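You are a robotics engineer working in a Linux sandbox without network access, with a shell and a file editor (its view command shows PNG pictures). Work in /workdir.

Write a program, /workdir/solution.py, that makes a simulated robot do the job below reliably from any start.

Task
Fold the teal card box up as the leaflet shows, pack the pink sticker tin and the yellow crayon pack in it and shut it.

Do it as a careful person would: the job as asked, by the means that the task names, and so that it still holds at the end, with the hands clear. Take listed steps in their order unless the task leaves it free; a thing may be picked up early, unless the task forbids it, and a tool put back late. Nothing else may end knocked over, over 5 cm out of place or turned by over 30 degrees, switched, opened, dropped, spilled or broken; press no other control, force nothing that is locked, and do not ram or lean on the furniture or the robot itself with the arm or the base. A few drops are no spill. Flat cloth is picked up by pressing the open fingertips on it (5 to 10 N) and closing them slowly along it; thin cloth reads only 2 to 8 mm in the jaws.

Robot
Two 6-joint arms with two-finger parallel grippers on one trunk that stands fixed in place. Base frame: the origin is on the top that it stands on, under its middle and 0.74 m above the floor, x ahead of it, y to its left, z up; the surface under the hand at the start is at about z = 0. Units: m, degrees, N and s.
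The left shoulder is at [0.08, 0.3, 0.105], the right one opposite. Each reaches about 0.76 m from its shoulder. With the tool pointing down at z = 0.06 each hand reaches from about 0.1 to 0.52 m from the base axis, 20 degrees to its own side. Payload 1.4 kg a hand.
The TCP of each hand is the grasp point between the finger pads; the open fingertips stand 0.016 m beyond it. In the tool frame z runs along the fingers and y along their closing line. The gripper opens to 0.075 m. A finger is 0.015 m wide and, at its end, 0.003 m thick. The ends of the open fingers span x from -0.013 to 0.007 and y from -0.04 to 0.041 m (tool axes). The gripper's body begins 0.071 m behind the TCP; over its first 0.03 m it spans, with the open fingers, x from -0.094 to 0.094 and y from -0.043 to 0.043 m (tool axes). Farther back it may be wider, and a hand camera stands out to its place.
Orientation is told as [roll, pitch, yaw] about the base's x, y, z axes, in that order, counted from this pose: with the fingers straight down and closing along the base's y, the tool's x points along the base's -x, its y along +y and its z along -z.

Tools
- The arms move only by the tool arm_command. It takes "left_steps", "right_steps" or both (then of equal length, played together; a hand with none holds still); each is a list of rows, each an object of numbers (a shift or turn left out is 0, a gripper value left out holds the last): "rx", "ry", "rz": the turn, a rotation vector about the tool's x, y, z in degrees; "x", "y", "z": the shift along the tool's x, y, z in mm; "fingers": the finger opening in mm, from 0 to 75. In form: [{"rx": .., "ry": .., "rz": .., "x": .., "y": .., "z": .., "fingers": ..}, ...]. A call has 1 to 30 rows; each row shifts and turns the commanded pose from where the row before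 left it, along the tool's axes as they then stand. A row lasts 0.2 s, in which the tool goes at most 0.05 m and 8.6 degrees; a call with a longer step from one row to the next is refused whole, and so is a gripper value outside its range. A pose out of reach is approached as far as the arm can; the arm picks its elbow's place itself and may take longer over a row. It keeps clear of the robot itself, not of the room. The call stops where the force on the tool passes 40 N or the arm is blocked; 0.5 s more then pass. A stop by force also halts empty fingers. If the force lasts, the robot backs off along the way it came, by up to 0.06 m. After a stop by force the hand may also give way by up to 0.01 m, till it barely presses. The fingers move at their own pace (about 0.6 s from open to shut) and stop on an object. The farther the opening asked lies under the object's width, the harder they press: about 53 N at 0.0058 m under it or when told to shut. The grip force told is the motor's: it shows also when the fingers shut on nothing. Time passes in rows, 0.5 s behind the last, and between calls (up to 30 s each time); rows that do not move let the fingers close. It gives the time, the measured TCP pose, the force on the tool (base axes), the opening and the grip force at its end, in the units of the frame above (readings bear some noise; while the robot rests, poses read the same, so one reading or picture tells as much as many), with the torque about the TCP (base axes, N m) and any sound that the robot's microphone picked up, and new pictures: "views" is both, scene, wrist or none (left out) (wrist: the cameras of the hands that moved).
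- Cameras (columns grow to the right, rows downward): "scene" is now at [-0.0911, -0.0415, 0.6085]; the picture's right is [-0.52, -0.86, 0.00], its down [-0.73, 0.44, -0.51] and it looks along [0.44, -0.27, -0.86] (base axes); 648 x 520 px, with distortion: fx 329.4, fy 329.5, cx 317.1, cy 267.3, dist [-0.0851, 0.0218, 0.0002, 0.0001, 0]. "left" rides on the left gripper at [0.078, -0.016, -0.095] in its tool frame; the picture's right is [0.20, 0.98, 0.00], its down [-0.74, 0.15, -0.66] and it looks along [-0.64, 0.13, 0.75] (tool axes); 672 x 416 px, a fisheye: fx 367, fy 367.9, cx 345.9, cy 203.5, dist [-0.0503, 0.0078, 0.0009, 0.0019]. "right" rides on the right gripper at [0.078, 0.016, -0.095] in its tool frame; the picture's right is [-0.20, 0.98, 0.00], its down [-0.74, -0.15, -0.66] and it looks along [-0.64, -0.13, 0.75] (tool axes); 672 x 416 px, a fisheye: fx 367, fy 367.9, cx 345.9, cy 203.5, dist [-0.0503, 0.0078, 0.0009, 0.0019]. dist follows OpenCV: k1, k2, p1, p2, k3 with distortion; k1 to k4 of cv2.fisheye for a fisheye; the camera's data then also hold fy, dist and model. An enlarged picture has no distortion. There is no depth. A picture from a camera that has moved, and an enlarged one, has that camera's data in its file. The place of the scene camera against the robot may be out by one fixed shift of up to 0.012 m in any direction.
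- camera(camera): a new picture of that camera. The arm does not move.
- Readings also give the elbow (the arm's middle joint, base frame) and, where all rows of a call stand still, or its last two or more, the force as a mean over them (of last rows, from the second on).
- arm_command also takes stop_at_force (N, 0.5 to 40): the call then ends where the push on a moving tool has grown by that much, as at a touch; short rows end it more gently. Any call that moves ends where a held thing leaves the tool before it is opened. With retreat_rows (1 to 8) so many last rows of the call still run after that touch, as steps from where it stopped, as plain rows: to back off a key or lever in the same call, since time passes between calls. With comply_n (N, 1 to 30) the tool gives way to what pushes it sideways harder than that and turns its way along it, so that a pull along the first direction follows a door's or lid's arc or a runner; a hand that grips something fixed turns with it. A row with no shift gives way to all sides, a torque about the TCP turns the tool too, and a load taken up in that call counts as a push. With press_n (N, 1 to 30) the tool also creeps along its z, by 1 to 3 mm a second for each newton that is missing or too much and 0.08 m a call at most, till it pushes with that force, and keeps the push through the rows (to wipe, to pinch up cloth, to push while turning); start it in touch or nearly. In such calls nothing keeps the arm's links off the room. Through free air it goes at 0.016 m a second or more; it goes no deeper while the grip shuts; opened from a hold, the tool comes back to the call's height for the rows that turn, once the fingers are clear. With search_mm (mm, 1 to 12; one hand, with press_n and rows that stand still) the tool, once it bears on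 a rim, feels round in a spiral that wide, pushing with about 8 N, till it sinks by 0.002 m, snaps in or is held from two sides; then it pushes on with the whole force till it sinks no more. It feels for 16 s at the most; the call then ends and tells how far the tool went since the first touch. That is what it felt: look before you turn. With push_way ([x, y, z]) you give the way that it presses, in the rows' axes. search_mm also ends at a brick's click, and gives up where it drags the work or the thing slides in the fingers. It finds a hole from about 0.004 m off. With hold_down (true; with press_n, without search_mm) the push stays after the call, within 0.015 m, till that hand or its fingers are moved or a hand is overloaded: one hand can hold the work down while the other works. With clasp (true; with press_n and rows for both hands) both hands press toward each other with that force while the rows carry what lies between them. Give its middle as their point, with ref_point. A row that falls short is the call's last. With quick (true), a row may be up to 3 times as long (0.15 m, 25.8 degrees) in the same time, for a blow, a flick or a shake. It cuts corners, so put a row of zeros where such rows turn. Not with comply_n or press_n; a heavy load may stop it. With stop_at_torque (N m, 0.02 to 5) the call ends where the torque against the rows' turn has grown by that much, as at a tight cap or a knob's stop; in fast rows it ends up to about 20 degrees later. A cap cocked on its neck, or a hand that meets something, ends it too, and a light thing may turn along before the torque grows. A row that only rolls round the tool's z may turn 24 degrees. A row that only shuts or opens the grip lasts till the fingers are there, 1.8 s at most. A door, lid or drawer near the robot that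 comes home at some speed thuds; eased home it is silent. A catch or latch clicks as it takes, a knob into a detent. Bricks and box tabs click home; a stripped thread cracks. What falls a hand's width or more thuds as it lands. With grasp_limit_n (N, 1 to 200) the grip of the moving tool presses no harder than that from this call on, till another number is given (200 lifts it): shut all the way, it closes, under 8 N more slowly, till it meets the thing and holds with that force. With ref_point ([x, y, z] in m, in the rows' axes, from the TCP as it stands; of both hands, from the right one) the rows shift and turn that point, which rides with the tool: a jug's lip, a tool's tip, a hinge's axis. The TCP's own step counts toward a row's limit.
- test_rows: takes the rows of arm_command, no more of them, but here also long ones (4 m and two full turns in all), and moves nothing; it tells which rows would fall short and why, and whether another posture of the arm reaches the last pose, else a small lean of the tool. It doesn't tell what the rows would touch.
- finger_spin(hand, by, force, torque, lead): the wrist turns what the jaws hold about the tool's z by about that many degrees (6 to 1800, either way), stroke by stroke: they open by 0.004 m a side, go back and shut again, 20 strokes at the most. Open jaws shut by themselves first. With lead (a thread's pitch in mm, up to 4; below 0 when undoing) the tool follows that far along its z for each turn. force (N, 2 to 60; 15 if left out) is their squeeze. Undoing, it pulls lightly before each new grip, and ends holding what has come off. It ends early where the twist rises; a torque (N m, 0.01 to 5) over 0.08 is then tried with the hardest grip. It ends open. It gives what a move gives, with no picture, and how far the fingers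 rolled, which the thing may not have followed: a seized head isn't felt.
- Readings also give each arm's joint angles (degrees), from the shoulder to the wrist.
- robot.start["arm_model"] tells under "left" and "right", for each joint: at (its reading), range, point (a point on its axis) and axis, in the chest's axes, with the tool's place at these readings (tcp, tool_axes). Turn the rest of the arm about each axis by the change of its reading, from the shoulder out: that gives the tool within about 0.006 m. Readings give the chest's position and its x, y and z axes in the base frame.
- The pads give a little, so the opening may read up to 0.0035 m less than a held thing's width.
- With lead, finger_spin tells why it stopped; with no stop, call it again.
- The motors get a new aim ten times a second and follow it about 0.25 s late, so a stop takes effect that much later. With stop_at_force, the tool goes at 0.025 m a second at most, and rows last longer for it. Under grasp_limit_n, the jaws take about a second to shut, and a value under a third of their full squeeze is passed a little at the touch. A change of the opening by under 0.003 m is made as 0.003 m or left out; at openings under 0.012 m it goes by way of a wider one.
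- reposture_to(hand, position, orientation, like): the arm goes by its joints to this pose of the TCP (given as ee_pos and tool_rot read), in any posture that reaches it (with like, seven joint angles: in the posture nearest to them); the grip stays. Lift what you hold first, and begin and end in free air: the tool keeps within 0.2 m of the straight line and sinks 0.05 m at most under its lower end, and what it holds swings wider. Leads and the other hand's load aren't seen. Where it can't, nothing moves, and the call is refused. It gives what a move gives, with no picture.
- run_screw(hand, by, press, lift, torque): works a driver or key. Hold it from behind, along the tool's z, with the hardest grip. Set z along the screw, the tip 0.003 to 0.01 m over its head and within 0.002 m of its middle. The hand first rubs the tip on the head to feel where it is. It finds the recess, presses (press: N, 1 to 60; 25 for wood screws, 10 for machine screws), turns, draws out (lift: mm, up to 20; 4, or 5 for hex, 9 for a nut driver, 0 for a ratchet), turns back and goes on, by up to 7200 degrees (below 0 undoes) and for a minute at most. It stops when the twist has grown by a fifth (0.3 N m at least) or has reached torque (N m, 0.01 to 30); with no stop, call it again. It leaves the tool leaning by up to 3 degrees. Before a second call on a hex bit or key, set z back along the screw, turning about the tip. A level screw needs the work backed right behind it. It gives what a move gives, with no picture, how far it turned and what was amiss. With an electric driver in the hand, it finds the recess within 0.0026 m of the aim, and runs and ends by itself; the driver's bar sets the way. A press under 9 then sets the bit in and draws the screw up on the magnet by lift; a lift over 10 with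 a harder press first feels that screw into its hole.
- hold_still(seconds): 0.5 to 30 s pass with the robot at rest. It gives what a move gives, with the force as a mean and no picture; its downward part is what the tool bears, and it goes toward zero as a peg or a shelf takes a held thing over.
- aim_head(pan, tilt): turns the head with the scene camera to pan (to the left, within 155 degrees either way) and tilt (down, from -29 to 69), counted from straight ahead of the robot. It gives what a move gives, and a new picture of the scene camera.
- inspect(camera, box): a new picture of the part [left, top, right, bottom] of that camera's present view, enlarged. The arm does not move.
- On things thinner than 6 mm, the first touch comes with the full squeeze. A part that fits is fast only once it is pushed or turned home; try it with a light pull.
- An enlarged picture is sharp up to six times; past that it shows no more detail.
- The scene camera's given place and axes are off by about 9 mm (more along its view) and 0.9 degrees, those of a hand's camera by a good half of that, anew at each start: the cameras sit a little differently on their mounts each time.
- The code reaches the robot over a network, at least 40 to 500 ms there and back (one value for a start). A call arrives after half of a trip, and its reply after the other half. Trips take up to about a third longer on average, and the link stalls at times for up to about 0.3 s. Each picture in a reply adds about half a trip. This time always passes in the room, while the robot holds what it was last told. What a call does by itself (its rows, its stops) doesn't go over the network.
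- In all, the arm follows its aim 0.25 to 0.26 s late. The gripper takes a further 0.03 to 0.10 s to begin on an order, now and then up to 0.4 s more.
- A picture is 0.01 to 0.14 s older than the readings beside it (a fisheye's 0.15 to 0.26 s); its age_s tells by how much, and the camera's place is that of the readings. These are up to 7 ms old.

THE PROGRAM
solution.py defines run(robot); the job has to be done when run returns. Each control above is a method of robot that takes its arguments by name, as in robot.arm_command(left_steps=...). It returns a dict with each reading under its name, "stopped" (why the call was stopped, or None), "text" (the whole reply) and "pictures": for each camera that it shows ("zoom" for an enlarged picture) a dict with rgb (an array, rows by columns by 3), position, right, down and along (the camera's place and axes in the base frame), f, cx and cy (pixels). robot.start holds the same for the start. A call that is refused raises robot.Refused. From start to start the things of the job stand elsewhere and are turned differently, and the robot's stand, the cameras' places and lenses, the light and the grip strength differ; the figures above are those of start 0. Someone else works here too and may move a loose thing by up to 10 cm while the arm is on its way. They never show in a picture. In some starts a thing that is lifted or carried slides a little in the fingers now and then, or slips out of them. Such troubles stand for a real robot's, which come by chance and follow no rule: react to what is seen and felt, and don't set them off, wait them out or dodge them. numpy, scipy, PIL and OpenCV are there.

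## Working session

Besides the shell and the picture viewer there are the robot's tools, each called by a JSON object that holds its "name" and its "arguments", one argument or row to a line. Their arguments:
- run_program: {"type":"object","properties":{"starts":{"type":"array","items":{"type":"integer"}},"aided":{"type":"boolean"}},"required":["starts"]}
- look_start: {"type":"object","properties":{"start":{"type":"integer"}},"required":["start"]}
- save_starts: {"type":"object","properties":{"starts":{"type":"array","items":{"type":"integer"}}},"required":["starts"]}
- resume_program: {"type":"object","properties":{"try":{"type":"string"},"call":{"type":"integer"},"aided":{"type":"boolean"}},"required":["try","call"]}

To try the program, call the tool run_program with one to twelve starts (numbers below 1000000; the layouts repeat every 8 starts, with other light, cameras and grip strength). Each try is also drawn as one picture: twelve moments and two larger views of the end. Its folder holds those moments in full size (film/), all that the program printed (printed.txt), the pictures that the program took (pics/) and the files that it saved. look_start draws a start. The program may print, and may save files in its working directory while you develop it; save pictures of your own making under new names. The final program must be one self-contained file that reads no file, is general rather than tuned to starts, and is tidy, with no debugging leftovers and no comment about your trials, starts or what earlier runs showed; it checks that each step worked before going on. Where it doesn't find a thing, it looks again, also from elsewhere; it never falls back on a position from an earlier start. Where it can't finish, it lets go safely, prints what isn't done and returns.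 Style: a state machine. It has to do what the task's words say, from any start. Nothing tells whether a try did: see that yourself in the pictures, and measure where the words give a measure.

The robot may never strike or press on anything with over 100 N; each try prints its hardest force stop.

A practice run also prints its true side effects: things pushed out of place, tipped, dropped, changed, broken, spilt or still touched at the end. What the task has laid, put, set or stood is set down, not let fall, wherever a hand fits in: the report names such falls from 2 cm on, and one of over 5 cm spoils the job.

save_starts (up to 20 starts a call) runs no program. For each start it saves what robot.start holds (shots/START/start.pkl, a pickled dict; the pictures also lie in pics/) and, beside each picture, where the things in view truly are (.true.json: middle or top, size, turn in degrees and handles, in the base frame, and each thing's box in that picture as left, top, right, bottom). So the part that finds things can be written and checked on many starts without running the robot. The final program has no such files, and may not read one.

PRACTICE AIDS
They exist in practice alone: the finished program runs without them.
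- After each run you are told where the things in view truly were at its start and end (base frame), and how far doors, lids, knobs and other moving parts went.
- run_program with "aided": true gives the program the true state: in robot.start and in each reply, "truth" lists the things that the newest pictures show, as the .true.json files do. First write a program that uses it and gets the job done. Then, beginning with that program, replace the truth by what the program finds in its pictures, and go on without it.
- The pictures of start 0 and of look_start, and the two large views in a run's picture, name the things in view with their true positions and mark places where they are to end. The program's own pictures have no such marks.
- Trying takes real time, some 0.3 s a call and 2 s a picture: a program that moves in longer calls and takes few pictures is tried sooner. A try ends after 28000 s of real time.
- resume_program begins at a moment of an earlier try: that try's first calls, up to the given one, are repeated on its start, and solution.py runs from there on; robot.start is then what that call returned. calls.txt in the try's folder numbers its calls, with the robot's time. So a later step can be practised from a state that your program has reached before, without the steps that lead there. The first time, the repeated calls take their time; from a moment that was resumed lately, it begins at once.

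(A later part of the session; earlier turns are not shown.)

```bash
cd /workdir; sed -n 270,525p src/f_job.py
```

```text
                result = min(result, stroke.best(place, self.around, least)[0])
                if result <= least:
                    break
            return result

        start = self.box.place
        best, move = score(start, WORKABLE), None
        if best >= GOOD_ENOUGH - 5 * self.moves:
            return None
        walls = [wall for wall in SIDES if 65 < self.box.folds[wall] < 110]
        x, y, yaw = unplanar(start)
        grid = np.array(list(itertools.product(range(150, 431, 20), range(-360, 361, 30), yaw + np.arange(-90, 91, 10) if walls else [yaw])))
        grid += CHANCE.uniform(-1, 1, 3) * [10, 15, 5 * bool(walls)]
        goals = [(2 + effort(u - x, v - y, turn - yaw) + 0.02 * max(math.hypot(u - 260, v) - 120, 0), planar(u, v, turn))
                 for u, v, turn in grid if abs(v - y) < 320]
        goals = [(cost + 0.5 * max(BOX_ROOM - room, 0), goal)
                 for (cost, goal), room in zip(goals, self.room_for_box([goal for _, goal in goals]).min(1)) if room > 3]
        for cost, goal in sorted(goals, key=lambda goal: goal[0]):
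            if best + cost > 17:
                break
            value = min(score(goal, best + cost), 17.0)
            if value > best + cost and self.is_free(glide(start, goal, 12)):
                stroke = Carry(self.box, goal, walls) if walls else Drag(self.box, goal)
                if stroke.best(start, self.around, 0.0)[1]:
                    best, move = value - cost, stroke
        P("MOVE", move and unplanar(move.goal), round(best, 1))
        return move or (self.better_place(strokes[-1:]) if len(strokes) > 1 else None)

    def better_spot(self, name, aside, zone):
        """A stroke that slides a thing to where a hand can take it, that far aside from the middle and out of the zone; or None."""
        def drawback(way):
            poses = np.array([shift(*way + height * UP) @ lying @ grip for height in (20, 70) for _, grip in grips_across()[:6]])
            clear = max(rooms[hand].clearance(hand, joints_for(hand, poses), WIDE, True).reshape(2, -1).min(0).max() for hand in HANDS)
            return (0.05 * max(aside - abs(lying[1, 3] + way[1]), 0) + min(2 * max(22 - clear, 0), 30) + 0.005 * np.linalg.norm(way)
                    + 3 * max(32 - zone.distance(outline + way).min(), 0))

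        lying, room = self.items[name], self.room()
        room = Room([block for block in room.blocks if np.abs(block[0] - lying)[:2, 3].max() > 1], self.rig.offsets)
        obstacles, rooms = room.including(self.box.blocks(flat_too=True)), {hand: room.including([], idle_cover(room, hand)) for hand in HANDS}
        outline = carry(lying, ITEMS[name] * [(u, v, 0) for u in np.linspace(-0.5, 0.5, 5) for v in (-0.5, 0, 0.5)])
        need, now = np.minimum(obstacles.distances(outline).min(0) - 2, 12), drawback(np.zeros(3))
        ways = [np.array([dx, dy, 0.0]) for dx in range(-240, 301, 30) for dy in range(-300, 301, 30)] if now > 2 else []
        ways = [way for way in ways if self.on_table(outline + way).min() > 25 and obstacles.distance(outline + way).min() > 30
                and (obstacles.distances(outline + np.linspace(0 * way, way, 16)[:, None]).min((0, 1)) >= need).all()]
        for cost, index in sorted((drawback(way), index) for index, way in enumerate(ways))[:60]:
            stroke = Slide(self.box, name, lying, ways[index])
            if cost < now - 1.5 and stroke.best(self.box.place, self.around, 0.0)[1]:
                P("SLIDE", name, unplanar(lying), ways[index], round(now, 1), round(cost, 1))
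                return stroke
        return None

    def rearrange(self, name, aside=0, zone=Room([], None)):
        """Slide a thing to a better spot if it needs one, or lies in the zone; tells whether it did."""
        stroke = self.better_spot(name, aside, zone) if self.tries[Slide, name] < MOST_TRIES else None
        if stroke:
            stroke.vary(self.tries[Slide, name] // 2)
            self.tries[Slide, name] += 1
            self.perform(stroke, self.box)
        return bool(stroke)

    def clear_way(self, stroke):
        """Slide a thing out of the box's way to a place where the stroke can be done; tells whether it did."""
        items, self.items = self.items, {}
        move = self.better_place([stroke])
        self.items = items
        if move is None:
            return False
        self.locate_items()
        zone = Room([block for place in glide(self.box.place, move.goal, 5) for block in self.box.changed(place).blocks(flat_too=True)], None)
        return any(self.rearrange(name, zone=zone) for name in sorted(items, key=lambda name: zone.distance(items[name][:3, 3])))

    def work(self, stroke, folds, then=()):
        """Do the stroke, which is to leave these folds; but move the box instead if it, or those after it, need that."""
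        key = type(stroke), stroke.name
        stroke.vary(self.tries[key])
        move = self.better_place([*then, stroke]) if self.moves < 4 else None
        if not move and not stroke.best(self.box.place, self.around, -2.0)[1] and self.clear_way(stroke):
            return
        self.moves = self.moves + 1 if move else 0
        if move:
            move.vary(self.moves - 1)
            self.perform(move, self.box.changed(move.goal))
        elif self.tries[key] < MOST_TRIES:
            self.tries[key] += 1
            self.perform(stroke, self.box.changed(folds=folds))
        else:
            raise Stuck(f"the {stroke.name} has withstood {MOST_TRIES} tries")


def effort(dx, dy, turn):
    return math.hypot(dx, dy) * 0.02 + abs(turn) * 0.04


class Job(Bench):
    """The state machine: each state does one stroke, looks at the result, and names the next state."""

    def __init__(self, rig):
        super().__init__(rig)
        self.steps = [self.get_ready, self.make_room, self.fold_sides, self.turn_ears, self.raise_front_wall, self.roll_inner_wall,
                      self.crease_lid_parts, self.raise_back_wall, self.pack, self.shut]

    def run(self, state):
        step, hitches = state, 0
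        while state:
            step = state if state in self.steps else step
            try:
                state = state(step) if state == self.recover else state()
            except Exception as trouble:
                print(f"{state.__name__}: {trouble}")
                P("HITCH", state.__name__, trouble if isinstance(trouble, (Hitch, Stuck)) else traceback.format_exc())
                state, hitches = self.recover, hitches + 1
                if isinstance(trouble, Stuck) or hitches > MOST_HITCHES:
                    return self.give_up(step)
        print("The box is folded, packed and shut.")

    def recover(self, step):
        self.let_go()
        if step != self.get_ready:
            self.look()
        return step

    def give_up(self, step):
        self.let_go()
        print("Not done:", ", ".join(state.__name__.replace("_", " ") for state in self.steps[self.steps.index(step):]))

    def get_ready(self):
        self.survey()
        self.calibrate()
        return self.make_room

    def make_room(self):
        self.locate_items()
        return self.make_room if any(self.rearrange(name, 360) for name in reversed(ITEMS)) else self.fold_sides

    def first_short(self, names, angle, stroke, slack):
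        """The first of these creases that is short of the angle; one that the stroke has worked twice has some slack."""
        return next((name for name in names if self.box.folds[name] < angle - slack * (self.tries[stroke, name] > 1)), None)

    def edge_is_up(self, name):
        """Whether a pad can hook under the panel's edge; a low edge will do when lifting it again has not helped."""
        return self.box.edge_height(name) > (8 if self.tries[LiftEdge, name] > 2 + self.tries[FoldOver, name] else 12.5)

    def lay_over(self, name, places, shape, force, spots, folds, touched=()):
        """Lift a flat panel's edge, or fold over a panel whose edge is up."""
        if self.edge_is_up(name):
            self.work(FoldOver(self.box, name, places, shape, force, spots, touched), folds)
        else:
            lifted = {name: max(self.box.folds[name] + 5, 15)}
            self.work(LiftEdge(self.box, name, places), lifted,
                      [FoldOver(self.box.changed(folds=lifted), name, places, shape, force, spots, touched)])

    def fold_sides(self):
        name = self.first_short(SIDES, 81, FoldOver, 3)
        if name is None:
            return self.turn_ears
        way = 1 if name == SIDES[0] else -1
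        spots = [(-way * u, v, cost) for u in (0, 50) for v, cost in ((-170, 10), (-110, 6), (-60, 0), (60, 0), (110, 6), (170, 10))]
        ears = family(name)[1:]
        self.lay_over(name, (-30, -15, 0, 15, 30), {name: [168]}, 24, spots, {name: 86} | dict.fromkeys(ears, -35), ears)
        return self.fold_sides

    def turn_ears(self):
        name = self.first_short(EARS[:2], 83, TurnEar, 8) or self.first_short(EARS[2:], 76, TurnEar, 4)
        if name is None:
            return self.raise_front_wall
        lifted = self.edge_is_up("inner wall")
        if name in EARS[2:] and not lifted:
            self.work(LiftEdge(self.box, "inner wall", (-40, -20, 0, 20, 40)), {"inner wall": 15})
            return self.turn_ears
        spots = [(u, v, cost) for u in (-50, 0, 50)
                 for v, cost in ((-170, 3), (-110, 1), (-40, 0), (40, 0), (110, 1), (170, 3), (240, 4))[int(lifted):]]
        pinch, rest = (20, 84) if name in EARS[2:] else (4, 89)
        self.work(TurnEar(self.box, name, pinch, spots), {name: rest})
        return self.turn_ears

    def raise_front_wall(self):
        if self.box.folds["front wall"] > 30:
            return self.roll_inner_wall
        spots = [(u, v, cost) for u in (-45, -20, 0, 20, 45) for v, cost in ((20, 0), (40, 0), (55, 1))]
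        self.lay_over("inner wall", (-20, 0, 20), dict(zip(FRONT, ([35, 88], [10, 9], [22, 21]))), 0, spots, dict(zip(FRONT, (43, 1, 12))))
        return self.raise_front_wall

    def roll_inner_wall(self):
        if self.box.folds["front wall"] > 84 and sum(self.box.folds[name] for name in FRONT) > 255:
            locked = FRONT + SIDES + EARS[2:]
            self.box, self.loose = self.box.changed(folds=dict.fromkeys(locked, 90)), [name for name in CREASES if name not in locked]
            return self.crease_lid_parts
        self.work(RollInnerWall(self.box), dict.fromkeys(FRONT + SIDES + EARS[2:], 90))
        return self.roll_inner_wall

    def crease_lid_parts(self):
        name = self.first_short(LID_PARTS[:2], 84, FoldOver, 3) or self.first_short(LID_PARTS[2:], 45, FoldOver, 5)
        if name is None:
            return self.raise_back_wall
        way = {"right lid wing": 1, "left lid wing": -1, "lid flap": 0}[name]
        if way:
            places = [-way * x for x in (5, 18, 30)]
            spots = [(-way * u, v, cost) for u in (0, 35, 60) for v, cost in ((180, 1), (220, 0), (260, 0))]
        else:
            places = (-30, 0, 30)
            spots = [(u, v, abs(u) * 0.02 + cost) for u in (-45, 0, 45) for v, cost in ((175, 1), (190, 0), (205, 1))]
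        far, force = (168, 10) if way else (128, 0)
        self.lay_over(name, places, {name: [far]}, force, spots, {name: sprung(far)})
        return self.crease_lid_parts

    def raise_back_wall(self):
        if self.box.folds["back wall"] > 30:
            return self.pack
        if sum(self.box.folds[name] for name in HINGES) < 30:
            self.work(LiftLid(self.box), {"back wall": 19, "lid": 22})
        else:
            self.work(PushLid(self.box), {"back wall": 35, "lid": 19})
        return self.raise_back_wall

    def pack(self):
        name = next((name for name in ITEMS if name not in self.packed), None)
        if name is None:
            return self.shut
        inside = inverse(self.box.place) @ self.locate(name)
        corners = carry(inside, ITEMS[name] * [(u, v, 0) for u in (-0.5, 0.5) for v in (-0.5, 0.5)])
        if (np.abs(corners[:, :2]) < [92, 82]).all():
            self.packed[name] = inside
            del self.items[name]
        elif not self.rearrange(name):
            self.work(Pack(self.box, name, self.items[name], self.free_places(name)), {})
        return self.pack

    def free_places(self, name):
        """Places on the box's floor for a thing, with their costs: beside the other one, failing that on top of it."""
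        places = [(0, shift(x, 3, CARD) @ spin("z", 90)) for x in (-37, 37)] + [(3, shift(0, y, CARD)) for y in (-31, 37)]
        for other, place in self.packed.items():
            taken = Room([(place, ITEMS[other] * [0.5, 0.5, 1])], None)
            rim = (ITEMS[name] + [6, 18, 0]) * [(u, v, 0) for u in np.linspace(-0.5, 0.5, 9) for v in np.linspace(-0.5, 0.5, 5)]
            places = ([(cost, goal) for cost, goal in places if taken.distance(carry(goal, rim)).min() > 0]
                      or [(0, shift(z=CARD + ITEMS[other][2]) @ place)])
        return places

    def shut(self):
        wall, lid = (self.box.folds[name] for name in HINGES)
        if wall > 84 and wall + lid > 177:
            return None
        if wall > 80 and lid > 71:
            self.work(PressLid(self.box, min(3 * self.tries[PressLid, "lid"], 9)), {"back wall": 89, "lid": 91, "lid flap": 88})
        else:
            self.work(TuckFlap(self.box, min(3 * self.tries[TuckFlap, "lid"], 6)), {"back wall": 88, "lid": 77, "lid flap": 96})
        return self.shut


def run(robot):
    job = Job(Rig(robot))
    job.run(job.get_ready)
```

```bash
cd /workdir; sed -n 1,380p src/c_sight.py
```

```text
# ---------------------------------------------------------------- pictures

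TEAL_LEVEL, BLUR, FACING = 0.15, 0.8, 9.0


def disc(size):
    return cv2.getStructuringElement(cv2.MORPH_ELLIPSE, (size, size))


class View:
    """A picture and its camera, whose pose has the picture's right, its down and the line of sight as axes."""

    def __init__(self, picture):
        self.pose = shift(*np.array(picture["position"]) * 1000)
        self.pose[:3, :3] = Rotation.from_matrix(np.c_[picture["right"], picture["down"], picture["along"]]).as_matrix()
        self.focal = np.array([picture["f"], picture.get("fy", picture["f"])])
        self.centre = np.array([picture["cx"], picture["cy"]])
        self.lens, self.fisheye = picture.get("dist", np.zeros(5)), picture.get("model") == "fisheye"
        self.colours = cv2.GaussianBlur(picture["rgb"].astype(np.float32), (0, 0), 0.8)
        self.size = np.array(self.colours.shape[1::-1])
        red, cool = self.colours[..., 0], self.colours[..., 1:].min(-1)
        self.teal = (cool - red) / (cool + red + 12)
        self.light = self.colours.mean(-1)
        bright = np.percentile(self.light, 85)
        dark = (self.light < 0.42 * bright) & (self.teal < TEAL_LEVEL)
        self.dark = cv2.morphologyEx(dark.astype(np.uint8), cv2.MORPH_OPEN, disc(7)) > 0
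        self.blind, self.leaflet = self.dark.copy(), np.zeros_like(self.dark)

    def hide(self, centres, radii):
        """Disregard what lies behind these balls."""
        mask = self.blind.astype(np.uint8)
        for centre, radius in zip(centres, radii):
            way = centre - self.pose[:3, 3]
            if unit(way) @ self.pose[:3, 2] > 0.2 and np.linalg.norm(way) > 1.3 * radius:
                aside = unit(cross(way, self.pose[:3, 0]))
                turns = np.linspace(0, 2 * np.pi, 12)[:, None]
                ring = centre + radius * (aside * np.cos(turns) + cross(unit(way), aside) * np.sin(turns))
                cv2.fillPoly(mask, [self.pixels(ring).astype(np.int32)], 1)
        self.blind = mask > 0

    def covered(self, points):
        """The mask of the hull of those points that lie before the camera."""
        points, mask = points[unit(points - self.pose[:3, 3]) @ self.pose[:3, 2] > 0.2], np.zeros(self.blind.shape, np.uint8)
        return (cv2.fillPoly(mask, [cv2.convexHull(self.pixels(points).astype(np.int32))], 1) if len(points) else mask) > 0

    def evidence(self, mask, unknown=False):
        """A function of points: 1 where the mask holds, -1 where it doesn't, 0 where that can't be seen."""
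        layer = cv2.GaussianBlur(np.where(mask, 1, np.where(self.blind, 0, -1)).astype(np.float32) * ~np.asarray(unknown), (0, 0), 1.5)
        return lambda points: self.sample(layer, self.pixels(points))

    def pixels(self, points, pose=None):
        x, y, z = np.moveaxis(carry(inverse(self.pose if pose is None else pose), points), -1, 0)
        radius, k = np.hypot(x, y) + 1e-9, self.lens
        angle = np.minimum(np.arctan2(radius, z), 1.4 if self.fisheye else 1.15)
        r = angle if self.fisheye else np.tan(angle)
        r = r * np.polyval([k[3], k[2], k[1], k[0], 1] if self.fisheye else [k[4], k[1], k[0], 1], r * r)
        return np.stack([x, y], -1) * (r / radius)[..., None] * self.focal + self.centre

    def rays(self, pixels):
        """Directions in the base frame."""
        flat = (np.asarray(pixels, float) - self.centre) / self.focal
        angles = np.linspace(0, 1.4 if self.fisheye else 1.15, 500)
        table = self.pixels(np.c_[np.sin(angles), 0 * angles, np.cos(angles)], np.eye(4))[:, 0]
        angle = np.interp(np.linalg.norm(flat, axis=-1), (table - self.centre[0]) / self.focal[0], angles)[..., None]
        return np.concatenate([unit(flat) * np.sin(angle), np.cos(angle)], -1) @ self.pose[:3, :3].T

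    def on_level(self, pixels, height=0.0):
        rays = self.rays(pixels)
        return self.pose[:3, 3] + rays * ((height - self.pose[2, 3]) / np.minimum(rays[..., 2:], -1e-3))

    def shows(self, pixels, margin=2):
        return ((pixels >= margin) & (pixels <= self.size - 1 - margin)).all(-1)

    def sample(self, layer, pixels, outside=False):
        column, row = np.moveaxis(np.clip(np.rint(pixels), 0, self.size - 1).astype(int), -1, 0)
        return np.where(self.shows(pixels), layer[row, column], outside)

    def border(self, score, level):
        """Points where the score falls through the level, and the directions in which it does; none beside the robot."""
        slope = np.stack([cv2.Sobel(cv2.GaussianBlur(score, (0, 0), 1.0), cv2.CV_32F, *order) for order in ((1, 0), (0, 1))], -1)
        points = []
        for step in (1, 0), (0, 1):
            here, there = score[:-1, :-1] - level, score[step[1]:, step[0]:][:self.size[1] - 1, :self.size[0] - 1] - level
            row, column = np.nonzero((here * there < 0) & (np.abs(slope[:-1, :-1, step[1]]) >= np.abs(slope[:-1, :-1, step[0]])))
            points.append(np.c_[column, row] + np.outer(here[row, column] / (here - there)[row, column], step))
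        points = np.vstack(points)
        column, row = np.rint(points).astype(int).T
        outward = -unit(slope[row, column])
        kept = ~self.beside_dark(points, outward)
        return points[kept], outward[kept]

    def beside_dark(self, pixels, outward):
        return self.sample(self.dark, pixels + 3 * outward, True) & self.sample(self.dark, pixels + 12 * outward, True)

    def card_border(self):
        points, outward = self.border(self.teal, TEAL_LEVEL)
        points = points + BLUR * outward
        return points, cKDTree(np.c_[points, FACING * outward])

    def nearest(self, pixels, outward):
        """For each point of a foreseen rim, the nearest point of the card's border that faces the same way, and how far off."""
        points, tree = self.card_border
        if not len(points):
            return pixels, np.full(len(pixels), 99.0)
        found = points[tree.query(np.c_[pixels, FACING * outward])[1]]
        distance = np.linalg.norm(found - pixels, axis=-1)
        return found, distance


# ---------------------------------------------------------------- the box in a picture

def along_outline(outline, spacing):
    """Points along an outline and the outward normals there."""
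    points, normals = [], []
    for a, b in zip(outline, np.roll(outline, -1, 0)):
        count, normal = int(np.linalg.norm(b - a) / spacing), unit(np.array([b[1] - a[1], a[0] - b[0]]))
        points += [a + (b - a) * (i + 0.5) / count for i in range(count)]
        normals += [normal * np.sign(cv2.contourArea(outline.astype(np.float32), True))] * count
    return np.array(points), np.array(normals)


def half_planes(outline):
    hull = ConvexHull(outline).equations
    return np.vstack([hull, np.tile(hull[0], (8 - len(hull), 1))])


NAMES = list(PANELS)
RIMS = [along_outline(OUTLINE[name], 4.5) for name in NAMES]
RIM_PANEL = np.repeat(np.arange(len(NAMES)), [len(points) for points, _ in RIMS])
RIM_POINT, RIM_NORMAL = (np.vstack(part) for part in zip(*RIMS))
SLOTS = [(way * x, -74.6, CARD) for x in range(34, 68, 4) for way in (1, -1)]
HALF_PLANES = np.array([half_planes(OUTLINE[name]) for name in NAMES])


def panel_frames(box):
    return np.array(list(box.frames().values()))


def on_panels(frames, panels, local):
    return np.einsum("nij,nj->ni", frames[panels, :3, :3], local) + frames[panels, :3, 3]


def first_hit(frames, eye, points, own):
    """How far behind each point its line of sight first meets a panel other than its own."""
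    local_eye = np.einsum("pji,pj->pi", frames[:, :3, :3], eye - frames[:, :3, 3])
    way = (points - eye) @ frames[:, :3, :3]
    part = (np.sign(local_eye[:, 2:]) * CARD / 2 - local_eye[:, 2:]) / (way[..., 2] + 1e-9)
    met = local_eye[:, None, :2] + part[..., None] * way[..., :2]
    inside = ((met @ HALF_PLANES[..., :2].swapaxes(1, 2) + HALF_PLANES[:, None, :, 2]).max(-1) < 0) & (part > 0)
    inside[own, np.arange(len(points))] = False
    return (np.where(inside, part, np.inf).min(0) - 1) * np.linalg.norm(points - eye, axis=-1)


def is_cut():
    """Which rim points lie on a cut edge, not on a crease."""
    frames = panel_frames(Box(np.eye(4)))
    beyond = on_panels(frames, RIM_PANEL, np.c_[RIM_POINT + 1.6 * RIM_NORMAL, np.zeros(len(RIM_POINT))])
    return np.isinf(first_hit(frames, 1e5 * UP, beyond, RIM_PANEL))


RIM_IS_CUT = is_cut()


class Rim:
    """The points of the box's rim at which this view should pass from teal to something else.

    A cut edge shows the card's pale core, so it gives two such lines where there is card behind it.
    """

    def __init__(self, view, box, pose=None, among=NAMES):
        pose = view.pose if pose is None else pose
        frames, eye = panel_frames(box), pose[:3, 3]
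        chosen = np.isin(RIM_PANEL, [NAMES.index(name) for name in among])
        panels, normals = RIM_PANEL[chosen], RIM_NORMAL[chosen]
        face = np.sign(dot(eye - frames[:, :3, 3], frames[:, :3, 2]))[panels]
        local = np.c_[RIM_POINT[chosen], face * CARD / 2]
        points = on_panels(frames, panels, local)
        out = on_panels(frames, panels, local + np.c_[normals, 0 * face]) - points
        sight, grain = unit(eye - points), np.linalg.norm(eye - points, axis=-1) / view.focal[0]
        along = cross(out, frames[panels, :3, 2])
        across = unit(cross(sight, along))
        across *= np.sign(dot(across, out))[:, None]
        core = np.maximum(-CARD * face * dot(across, frames[panels, :3, 2]), 0)
        deeper, inside, beyond = (first_hit(frames, eye, points + across * aside[:, None], panels)
                                  for aside in (-6 * grain, -2 * grain, core + 2.5 * grain))
        core_shows = RIM_IS_CUT[chosen] & (core > 1.6 * grain) & (beyond > 2.5) & (inside > -1.5)
        near = (core_shows | np.isinf(beyond)) & (inside > -1.5) & ((dot(across, out) > 0.13) | (np.isfinite(inside) & np.isfinite(deeper)))
        far = core_shows & np.isfinite(beyond)
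        pixels = view.pixels(points, pose)
        tangent = view.pixels(points + along, pose) - pixels
        outward = unit(tangent[:, ::-1] * [1, -1])
        outward *= np.sign(dot(outward, view.pixels(points + across, pose) - pixels))[:, None]
        long_enough = np.linalg.norm(tangent, axis=-1) * grain > 0.25
        near, far = near & long_enough, far & long_enough
        panels, local, outward = np.r_[panels[near], panels[far]], np.r_[local[near], local[far] * [1, 1, -1]], np.r_[outward[near], -outward[far]]
        pixels = view.pixels(on_panels(frames, panels, local), pose)
        slots = view.pixels(carry(box.place, SLOTS), pose)
        on_slot = np.linalg.norm(pixels[:, None] - slots, axis=-1).min(1) * grain.mean() < 5
        on_drawing = view.sample(view.leaflet, pixels) & (view.sample(view.teal, pixels + 4 * outward) > TEAL_LEVEL)
        kept = view.shows(pixels, 5) & ~(view.sample(view.blind, pixels - 4 * outward) | view.beside_dark(pixels, outward) | on_slot | on_drawing)
        self.panels, self.local, self.pixels, self.outward = panels[kept], local[kept], pixels[kept], outward[kept]
        self.found, self.distance = view.nearest(self.pixels, self.outward)

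    def share(self, names=NAMES, within=2.5):
        """How many of these panels' points are in view, and which share of them is borne out."""
        mine = np.isin(self.panels, [NAMES.index(name) for name in names])
        return mine.sum(), (self.distance[mine] < within).sum() / max(mine.sum(), 1)


def least_squares(errors, values, spreads, rounds=3):
    """Values that make errors(values) small, with the given spreads about zero; and their covariance."""
    prior = np.diag(1 / np.asarray(spreads, float) ** 2)
    for _ in range(rounds):
        now = errors(values)
        slopes = np.stack([errors(values + 0.01 * step) - now for step in np.eye(len(values))], 1) / 0.01
        weighted = slopes.T / (1 + (now / 1.5) ** 2)
        covariance = np.linalg.inv(weighted @ slopes + prior)
        values = values - covariance @ (weighted @ now + prior @ values)
    return values, covariance


def align(view, model, spreads, reaches, among=NAMES):
    """Fit the values of model(values) -> (box, camera pose) to the picture, looking ever less far for each rim point."""
    values = np.zeros(len(spreads))
    for reach in reaches:
        rim = Rim(view, *model(values), among)
        near = rim.distance < reach

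        def errors(trial):
            box, pose = model(trial)
            pixels = view.pixels(on_panels(panel_frames(box), rim.panels[near], rim.local[near]), pose)
            return dot(pixels - rim.found[near], rim.outward[near]) / max(0.25 * reach, 1.0)

        values, covariance = least_squares(errors, values, spreads, 2)
    return values, covariance, Rim(view, *model(values))


# ---------------------------------------------------------------- finding things

def best_place(evidence, points, weights, middle, reach, step):
    """The place within reach of middle (x, y, yaw) at which the weighted points agree best with the evidence,
    and that agreement, from -1 to 1."""
    middle, reach, step = (np.array(values, float) for values in (middle, reach, step))
    for _ in range(4):
        xs, ys, yaws = (m + s * np.arange(-(r // s), r // s + 1) for m, r, s in zip(middle, reach, step))
        grid = np.array([(x, y, 0) for x in xs for y in ys])
        scores = np.array([evidence(carry(spin("z", yaw), points) + grid[:, None]) @ weights for yaw in yaws])
        turn, spot = np.unravel_index(scores.argmax(), scores.shape)
        middle, reach, step = np.r_[grid[spot, :2], yaws[turn]], np.minimum(reach, 1.3 * step), step / 2.5
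    return planar(*middle), scores.max() / np.abs(weights).sum()


NEAR, FAR = (24, 16, 11, 8, 6, 4, 3), (60, 45, 30, 20, 14, 10, 7, 5, 4, 3)


class Fit:
    """The box and the camera's pose, fitted to a picture. Each spread tells how far a value may stray; 0 holds it."""

    def __init__(self, view, box, place=0, camera=(0, 0), folds=None, reaches=NEAR):
        folds = folds or {}
        spreads = np.r_[place, place, 0.4 * place, np.repeat(camera, 3), list(folds.values())]

        def model(free):
            values = np.zeros(len(spreads))
            values[spreads > 0] = free
            angles = {name: box.folds[name] + change for name, change in zip(folds, values[9:])}
            return box.changed(box.place @ planar(*values[:3]), angles), view.pose @ twist(values[3:9])

        free, covariance, self.rim = align(view, model, spreads[spreads > 0], reaches)
        self.box, self.pose = model(free)
        self.doubts = dict(zip(folds, np.sqrt(np.diag(covariance))[len(free) - len(folds):]))
        self.count, self.share = self.rim.share()

    def merit(self):
        return self.count * (self.share - 0.4)


def place_box(view, box, reach):
    """The box at the place near its own where most of its card falls on teal, and the least of the table beside it."""
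    def inset(depth, start):
        return on_panels(panel_frames(home), RIM_PANEL, np.c_[RIM_POINT - depth * RIM_NORMAL, 0 * RIM_PANEL])[RIM_IS_CUT][start::8]

    home = box.changed(HOME)
    card, beside = np.vstack([inset(5, 0), inset(22, 4)]), inset(-12, 2)
    beside = beside[(beside[:, 2] < 5) & (Room(home.blocks(flat_too=True), None).distance(beside) > 6) & (Room(home.blocks(), None).distance(beside) > 40)]
    evidence = view.evidence(cv2.morphologyEx((view.teal > 0.2).astype(np.uint8), cv2.MORPH_CLOSE, disc(5)) > 0)
    weights = np.r_[np.ones(len(card)), -np.ones(len(beside))]
    return box.changed(best_place(evidence, np.vstack([card, beside]), weights, unplanar(box.place), reach, (15, 15, 6))[0])


def places_near(view, box):
    """The box where it is thought to be, and at the likeliest places that it may have been moved to."""
    return [box] + [place_box(view, box.changed(box.place @ spin("z", turn)), (135, 135, 12)) for turn in (-30, 0, 30)]


def find_blank(view):
    """The flat blank, wherever it lies, and the camera's pose that goes with it."""
    return max((Fit(view, place_box(view, Box(planar(220, 0, yaw)), (150, 330, 24)), 30, (1.0, 12)) for yaw in range(0, 360, 45)),
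               key=Fit.merit)


def seek_box(view, box, variants):
    """The box in whichever of these shapes fits the picture best, near its place or farther off."""
    return max((Fit(view, seed, 15, folds=dict.fromkeys(folds, 10.0)) for folds in variants for seed in places_near(view, box.changed(folds=folds))),
               key=Fit.merit).box


def family(name):
    """A panel and those that hang on it."""
    return [name] + [member for child in NAMES if PANELS[child][0] == name for member in family(child)]


def bent(name, angle):
    """Creases' angles that turn a panel so far; the narrow wall top takes its part of the inner wall's turn."""
    if name != "inner wall":
        return {name: angle}
    top = np.interp(angle, [0, 30, 107, 180], [0, 3, 35, 90])
    return {"wall top": top, name: angle - top}


def scan_fold(view, box, name, inertia):
    """The box with this crease at the angle that the picture bears out best; inertia: the cost of a degree's change."""
    def merit(trial):
        rim = Rim(view, trial, among=family(name))
        mine = rim.panels == NAMES.index(name)
        fitting = np.clip(1.6 - rim.distance / 3, 0, 1) - 0.45
        unforeseen = abs(sum(trial.folds.values()) - sum(box.folds.values()))
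        return fitting[mine].sum() + np.maximum(fitting[~mine], 0).sum() * 0.7 - inertia * unforeseen

    angles = np.arange(-66 if name.endswith("ear") else -6, 184 if name == "inner wall" else 122, 2.5)
    return max([box] + [box.changed(folds=bent(name, angle)) for angle in angles], key=merit)


CREASES = [name for name in NAMES if name != "base"]


def raised(box):
    return [name for name in CREASES if abs(box.folds[name]) > 4]


def follow(view, box, moved, loose, place=0, camera=(0, 0), reaches=NEAR):
    """Fit the box to a picture; the moved creases are sought anew, and so are the loose ones that don't agree with it."""
    fit = Fit(view, box, place, camera, reaches=reaches)
    given, doubted = view.pose, set(moved)
    for _ in range(2):
        box, view.pose = fit.box, fit.pose
        for name in loose:
            count, share = Rim(view, box, among=[name]).share(within=3.5)
            if name != "wall top" and (name in moved or count > 5 and share < 0.6):
                box = scan_fold(view, box, name, 0.03 if name in doubted else 0.07)
                doubted |= set(bent(name, 0))
        moved, spreads = (), dict.fromkeys(raised(box), 2.0) | dict.fromkeys(doubted, 8.0)
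        fit = Fit(view, box, place, camera, {name: spreads[name] for name in loose if name in spreads}, (7, 5, 4, 3))
    view.pose = given
    return fit


SHEET = shift(0, -96, 0) @ spin("x", -26)
SHEET_CORNERS = carry(SHEET, [(u, 0, w) for u in (-215, 215) for w in (0, 300)])
SHEET_RIM = carry(SHEET, [(u, 0, w) for u in range(-180, 181, 30) for w in (10, 130, 260)])
DRAWINGS = [(u, w) for u in (-147, -50, 48, 151) for w in (142, 230)] + [(u + aside, 52) for u in (-100, 101) for aside in (-22, 22)]
MARGINS = ([(u, w) for u in (-200, -98, 0, 100, 202) for w in (120, 185, 280)] + [(u, 52) for u in (-185, -25, 0, 35, 170)]
           + [(u, w) for u in (-147, -50, 48, 151) for w in (98, 187)])
LOW_DRAWINGS = ([(-151, 59), (-111, 91), (-48, 67), (-49, 45), (-86, 17), (-150, 43)], [(64, 16), (138, 16), (138, 84), (64, 84)])


def find_leaflet(view, box):
    """The leaflet's place, by its drawings, or None."""
    evidence = view.evidence(view.teal > table_tint(view, box) + 0.13, view.covered(np.vstack(list(box.corners().values()))))
    spots = [(u, w + up) for u, w in DRAWINGS for up in (-12, 12)] + MARGINS
    weights = np.repeat([1.0, -0.7], [2 * len(DRAWINGS), len(MARGINS)])
    place, score = best_place(evidence, carry(SHEET, np.insert(spots, 1, 0, 1)), weights, (480, 0, -90), (200, 450, 60), (18, 18, 6))
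    if score < 0.4:
        return None
    rim, outward = map(np.vstack, zip(*(along_outline(np.array(drawing, float), 8) for drawing in LOW_DRAWINGS)))
    spots, weights = np.vstack([spots, rim - 3 * outward, rim + 3 * outward]), np.r_[weights, np.repeat([0.5, -0.5], len(rim))]
    return best_place(evidence, carry(SHEET, np.insert(spots, 1, 0, 1)), weights, unplanar(place), (18, 18, 6), (3, 3, 1))[0]
```

```bash
cd /workdir; cat dev/v.py; cat dev/truth.py; cat dev/g.sh dev/st.sh dev/m.sh
```

```text
import sys,os,pickle,time; sys.path.insert(0,'/workdir'); os.chdir('/tmp')
from solution import *
import solution
from PIL import Image
def snaps(run):
    out=[]
    if os.path.exists('/workdir/runs/%s/snaps.pkl'%run): L=pickle.load(open('/workdir/runs/%s/snaps.pkl'%run,'rb'))
    else:
        L=[]; f=open('/workdir/runs/%s/snaps2.pkl'%run,'rb')
        while f.peek(1):
            pics,r,T=pickle.load(f); L.append(({c:p|dict(rgb=cv2.imdecode(p['rgb'],1)) for c,p in pics.items()},r,T))
    for pics,r,T in L:
        for c,p in pics.items(): out.append((c,p,r,T))
    return out
def tbox(T):
    TRUTH.clear(); TRUTH.update(T); return true_box()
class FakeRig: pass
def reading(r,h):
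    pose=shift(*np.array(r[h+'_ee_pos'])*1000); pose[:3,:3]=Rotation.from_euler('xyz',r[h+'_tool_rot'],degrees=True).as_matrix()@DOWN[:3,:3]; return pose
def draw(view,rim,name=None):
    im=view.colours.clip(0,255).astype(np.uint8).copy()
    for p in view.card_border[0]: im[int(round(p[1])),int(round(p[0]))]=(255,255,0)
    for p,d in zip(rim.pixels,rim.distance): cv2.circle(im,tuple(int(round(v)) for v in p),1,(0,255,0) if d<2.5 else (255,0,0),-1)
    if name: Image.fromarray(im).save(name)
    return im
def sheet(ims,cols,name='/tmp/m0.png',scale=1):
    h=max(i.shape[0] for i in ims); w=max(i.shape[1] for i in ims); S=np.zeros((h*((len(ims)+cols-1)//cols),w*cols,3),np.uint8)
    for k,i in enumerate(ims): S[k//cols*h:k//cols*h+i.shape[0],k%cols*w:k%cols*w+i.shape[1]]=i
    Image.fromarray(cv2.resize(S,None,fx=scale,fy=scale,interpolation=cv2.INTER_AREA)).save(name)
def plot(x,y,w=200,h=150):
    im=np.full((h,w,3),255,np.uint8); cv2.rectangle(im,(0,0),(w-1,h-1),(0,0,0)); x0,x1=min(x),max(x); m=np.median(y); y0,y1=m-2.5,m+2.5
    X=lambda a:int(10+(a-x0)/(x1-x0+1e-9)*(w-20)); Y=lambda b:int(h-10-(b-y0)/(y1-y0)*(h-20))
    cv2.line(im,(X(0),0),(X(0),h),(200,200,200))
    for a,b in zip(x,y): cv2.circle(im,(X(a),Y(b)),2,(200,0,0),-1)
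    cv2.putText(im,'x %.1f..%.1f y %.1f+-2.5'%(x0,x1,m),(3,12),0,.38,(0,0,200)); return im
def fake(run,n):
    """Bench with the state n of a run, and a rig that replays readings"""
    class R:
        class Refused(Exception): pass
    S=snaps(run); R.start=S[0][2]; rig=Rig(R); b=Job(rig)
    d=pickle.load(open('/workdir/runs/%s/state_%d.pkl'%(run,n),'rb')); e=b.eyes; e.head_error,e.mounts,e.offsets=d['head'],d['mounts'],d['offsets']; e.forget()
    b.box=Box(*d['box']); b.leaflet,b.table,b.items=d['leaflet'],d['table'] if 'table' in d else planar(310,-60,1),d['items']; e.leaflet=b.leaflet; b.loose=d.get('loose',CREASES); b.packed=d.get('packed',{})
    return b,S
def view_of(b,snap):
    c,p,r,T=snap; b.rig.reply=r; e=b.eyes
    if c in HANDS:
        v=View(p); arm=b.rig.arms[c]; v.pose=arm.pose()@e.mounts[c]; return e.hide_arms(v,arm)
    return e.from_head(p)
def why(b,st,place=None):
    place=b.box.place if place is None else place
    sc,h,se,holds=st.best(place,b.around,-200)
    i=se; se=st.settings[i]; box=st.box.changed(place)
    room=b.around.including(box.blocks(st.touched)); J=joints_for(h,st.key_poses(place)[i])
    print('score %.1f'%sc,h,se if np.ndim(se[0])<1 else '','cost %.1f'%st.costs[i],'clear',room.clearance(h,J,st.gap,True),'jroom',room.joint_room(h,J))
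    W=room.covers(h,J,st.gap).astype(np.float32)
    print('  swept links',st.clear_of_swept(carry(inverse(place),W[None,:,0]),IS_LINK))
    for hold,p in zip(st.holds,holds):
        r2=b.around.including(st.in_the_way(hold,box)); j=joints_for(OTHER[h],p); k=np.abs(place@hold.poses-p).max((1,2)).argmin()
        print('  hold cost %.1f'%hold.costs[k],'clear',r2.clearance(OTHER[h],j,hold.gap,True),'apart',arms_apart(W[hold.span],r2.covers(OTHER[h],j,hold.gap)[0]))
    return J
def top(b,boxes=(),s=0.3):
    im=np.full((int(1000*s),int(1600*s),3),255,np.uint8); px=lambda p:np.c_[(800-np.asarray(p)[:,1])*s,(850-np.asarray(p)[:,0])*s].astype(np.int32)
    rect=lambda F,a,c:carry(F,[(-a,-c,0),(a,-c,0),(a,c,0),(-a,c,0)])
    cv2.fillPoly(im,[px(rect(b.table,*TABLE))],(235,225,205))
    for F,h in b.around.blocks[:2]:
        cv2.polylines(im,[cv2.convexHull(px(carry(F,h*np.array(list(itertools.product((-1,1),repeat=3))))))],True,(90,90,90))
    for h in HANDS: cv2.fillPoly(im,[px(rect(shift(*FOOT[h]),*FOOT_PLATE[:2]))],(60,60,60))
    cv2.circle(im,tuple(int(v) for v in px([[0,0]])[0]),int(42*s),(60,60,60),-1)
    for c in b.box.corners().values(): cv2.fillPoly(im,[px(c)],(60,160,160)); cv2.polylines(im,[px(c)],True,(0,80,80))
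    for o in boxes:
        for c in o.corners().values(): cv2.polylines(im,[px(c)],True,(200,0,0))
    for n,p in b.items.items(): cv2.fillPoly(im,[px(rect(p,*ITEMS[n][:2]/2))],(240,120,170) if 'pink' in n else (230,190,0))
    return im
def layout(l):
    import glob; run='060_start%d'%l; n=min(int(f.split('_')[-1][:-4]) for f in glob.glob('/workdir/runs/%s/state_*.pkl'%run)); b,SN=fake(run,n); T={}
    for s in SN[:8]: T.update(s[3])
    b.items={k:planar(T[k]['centre'][0]*1000,T[k]['centre'][1]*1000,T[k]['yaw']) for k in ITEMS}
    return b

np.set_printoptions(precision=1,suppress=True,linewidth=170)
import pickle, time, traceback
OFF={'left':np.array([1.52,0.82,0.05,2.93,0.81,1.5]),'right':np.array([0.27,0.7,-0.1,0.26,-1.92,-1.97])}
TXT=open('out.txt','w'); T0=time.time(); LIMIT=[85]
def P(*a): print(*a,file=TXT,flush=True)
GAUGE=[np.eye(4)]; TRUTH={}; LAST={}; SNAPS=[]; LOOKS=[]
FRESH=set()
def note(r):
    if r.get('pictures'): FRESH.clear(); FRESH.update(t['name'] for t in r.get('truth') or [])
    for t in r.get('truth') or []: TRUTH[t['name']]=t
    for k,v in r.items():
        if 'sound' in k or 'hear' in k or 'micro' in k: P('SOUND',k,v)
_ask=Rig.ask
def ask(s,c,**k):
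    r=_ask(s,c,**k); note(r)
    if r.get('stopped') and 'left the tool' not in r['stopped'] or any('out of reach' in k for k in r):
        P('STOPPED call',s.calls+1,[r[a] for h in HANDS if h+'_steps' in k for a in (h+'_joint angles',h+'_ft_force')],[f.name+':%d'%f.lineno for f in traceback.extract_stack() if f.filename.endswith('solution.py') and f.name not in('play','move','ask','ask2','stay')][-2:])
    if r.get('pictures'):
        pics={c:p|dict(rgb=cv2.imencode('.png',p['rgb'],[cv2.IMWRITE_PNG_COMPRESSION,1])[1]) for c,p in r['pictures'].items()}
        with open('snaps2.pkl','ab') as f: pickle.dump((pics,{a:v for a,v in s.reply.items() if a not in('pictures','truth','text','arm_model')}|dict(call=s.calls+1),dict(TRUTH)),f)
    if time.time()-T0>LIMIT[0]*60: LIMIT[0]=1e9; raise Stuck('dev time limit')
    return r
Rig.ask=ask
def true_box():
    t=TRUTH['teal card box']; x,y=np.array(t['centre'][:2])*1000; yaw=t['yaw']
    for n in('lid','back wall'):
        u=TRUTH.get('teal card box '+n)
        if u and 'axis' in u and abs(TRUTH.get('teal card box back wall',{}).get('now',0))<3:
            d=np.array(u['centre'][:2])*1000-[x,y]; y2=math.degrees(math.atan2(-d[0],d[1]))
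            if abs(y2-yaw)<0.8: yaw=y2; break
    return Box(planar(x,y,yaw),{n:TRUTH['teal card box '+n]['now'] for n in PANELS if 'teal card box '+n in TRUTH})
def true_things():
    t=TRUTH.get('card box leaflet',dict(centre=[0.515,-0.027,0.133],yaw=-98)); L=planar(t['centre'][0]*1000,t['centre'][1]*1000,t['yaw'])
    out=[(L@shift(0,-96,0)@spin('x',-22)@shift(0,60,143),np.array([210,60,143.]))]
    for n in('pink sticker tin','yellow crayon pack'):
        if n in TRUTH:
            t=TRUTH[n]; out.append((shift(*np.array(t['centre'])*1000)@spin('z',t['yaw']),np.array(t['size'])*500))
    return out
def show(arm,tag='',frame=None):
    if 'teal card box' not in TRUTH or QUIET[0]: return
    h=arm.hand; r=arm.rig.reply; b=TRUTH['teal card box']; F=inverse(GAUGE[0]@true_box().place if frame is None else frame); N=arm.pose(); A=arm.aim()
    P('  ',tag,h[0],'tip',carry(F@N,[0,0,TIP]),'lag',F[:3,:3]@(carry(N,[0,0,TIP])-carry(A,[0,0,TIP])),'F',F[:3,:3]@r[h+'_ft_force'],'gap %.1f'%arm.gap(),'box',*[int(1000*c) for c in b['centre'][:2]],'%.0f'%b['yaw'],b['tilt'],
        ' '.join('%s=%.0f'%(''.join(w[0] for w in n[14:].split()),t['now']) for n,t in TRUTH.items() if 'now' in t and abs(t['now'])>1.5 and (tag=='SET' or abs(t['now']-LAST.get(n,0))>1.5)))
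    if tag=='SET': LAST.update({n:t['now'] for n,t in TRUTH.items() if 'now' in t})
def zoom(rig,pt,w=70):
    c=rig.ask('camera',camera='scene')['pictures']['scene']; d=np.array(pt)/1000-c['position']
    a,e=(d@c['right'])/(d@c['along']),(d@c['down'])/(d@c['along']); k=c['dist']; r2=a*a+e*e; q=1+k[0]*r2+k[1]*r2*r2
    u=np.clip(c['cx']+c['f']*a*q,w,648-w); v=np.clip(c['cy']+c['f']*e*q,w*.8,520-w*.8)
    rig.ask('inspect',camera='scene',box=[int(u-w),int(v-w*.8),int(u+w),int(v+w*.8)])
def compare(box,tag=''):
    if 'teal card box' not in TRUTH: return
    t=true_box(); GAUGE[0]=box.place@inverse(t.place); ab=lambda n:''.join(w[0] for w in n.split())
    P('  ',tag,'at',unplanar(t.place).round(0),'err',unplanar(box.place)-unplanar(t.place),' '.join('%s%+.0f'%(ab(n),box.folds[n]-t.folds[n]) for n in CREASES if 'teal card box '+n in FRESH and abs(box.folds[n]-t.folds[n])>2.5),'|',
      ' '.join('%s=%.0f'%(ab(n),t.folds[n]) for n in CREASES if abs(t.folds[n]-LAST.get('teal card box '+n,0))>2.5),'| STATE',CALLS[0],'%dm'%((time.time()-T0)/60))
    LAST.update({n:t['now'] for n,t in TRUTH.items() if 'now' in t})
_ask2=Rig.ask
def ask2(s,c,**k):
    r=_ask2(s,c,**k); s.calls+=1; CALLS[0]=s.calls; return r
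Rig.ask=ask2; Rig.calls=0
STATE=None; CALLS=[0]; QUIET=[0]
def state(b,tag=''):
    d=dict(head=b.eyes.head_error,mounts=b.eyes.mounts,offsets=b.eyes.offsets,box=(b.box.place,b.box.folds),leaflet=b.leaflet,table=b.table,items=b.items,packed=b.packed,loose=b.loose,calls=b.rig.calls)
    pickle.dump(d,open('state_%d.pkl'%b.rig.calls,'wb'))
    t=TRUTH.get('card box leaflet')
    if t:
        now=np.r_[np.array(t['centre'][:2])*1000,t['yaw']]
        if np.abs(now-LAST.setdefault('leaflet',now)).max()>1.5: P('LEAFLET MOVED',now-LAST['leaflet']); LAST['leaflet']=now
_look=Bench.look
def look(b,*a,**k): _look(b,*a,**k); state(b)
Bench.look=look
_gr=Job.get_ready
def get_ready(b):
    r=_gr(b); P(*b.eyes.debug); t=TRUTH.get('card box leaflet'); P('leaflet',unplanar(b.leaflet),t and (t['centre'],t['yaw']),'table',unplanar(b.table))
    compare(b.box,'ready'); state(b); return r
Job.get_ready=get_ready
def begin(robot):
    rig=Rig(robot); b=Job(rig); note(robot.start)
    if STATE:
        import base64; d=pickle.loads(base64.b64decode(STATE)); e=b.eyes; e.head_error,e.mounts,e.offsets=d['head'],d['mounts'],d['offsets']; e.forget()
        b.box=Box(*d['box']); b.leaflet,b.table,b.items=d['leaflet'],d['table'] if 'table' in d else planar(310,-60,1),d['items']; e.leaflet=b.leaflet; b.loose=d.get('loose',CREASES); b.packed=d.get('packed',{}); rig.calls=d.get('calls',100); e.scene(); compare(b.box)
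    return b
def run(robot):
    try: main(begin(robot))
    except Exception: P(traceback.format_exc())
    P('END cpu %.0f s'%time.process_time())
    pickle.dump([(c,[(g.place,g.folds) for g in gs],m,l,p) for c,gs,m,l,p in LOOKS],open('looks.pkl','wb'))
SLOW=[0,None]
_play=Arm.play
def play(s,poses,gaps=None,**k):
    n=SLOW[0]
    if not n or len(poses)<=n or 'press_n' in k or SLOW[1]: return _play(s,poses,gaps,**k)
    for i in range(0,len(poses),n):
        _play(s,poses[i:i+n],gaps if np.ndim(gaps)==0 else gaps[i:i+n],**k); show(s,'  .%d'%i)
Arm.play=play
_travel=Arm.travel
def travel(s,*a,**k):
    SLOW[1]='travel'
    try: _travel(s,*a,**k)
    finally: SLOW[1]=None
Arm.travel=travel
def fine(b,tag):
    r=b.rig.reply
    P(tag,' '.join('%s=%.1f'%(''.join(w[0] for w in n[14:].split()),t['now']) for n,t in TRUTH.items() if 'now' in t and abs(t['now'])>1.5),'FL',r['left_ft_force'],'FR',r['right_ft_force'],'gap %.1f %.1f'%(r['left_finger_gap']*1e3,r['right_finger_gap']*1e3),[l for l in r['text'].split('\n') if 'ound' in l or 'click' in l])

#!/bin/bash
# g.sh RUN_startS 'pattern' N [width]: N lines from the first match on
cd /workdir; sed -E 's/array|np.float64//g; s/ +/ /g; s/\[ /[/g; s/\. / /g; s/\.\]/]/g; s/stopped in row/row/; s/the force on the tool passed its limit at//; s/\(the readings.*//' runs/$1/out.txt | awk -v p="$2" -v n=$3 '$0~p&&!f{f=1} f&&n-->0' | cut -c1-${4:-200}
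#!/bin/bash
# st.sh RUN N : embed that run's state_N.pkl
cd /workdir; echo "STATE='$(base64 -w0 runs/$1/state_$2.pkl)'" >> solution.py
#!/bin/bash
cd /workdir; cat src/a_geom.py src/b_rig.py src/c_sight.py src/d_plan.py src/e_strokes.py src/f_job.py dev/truth.py "$@" > solution.py; python3 -m py_compile solution.py
```

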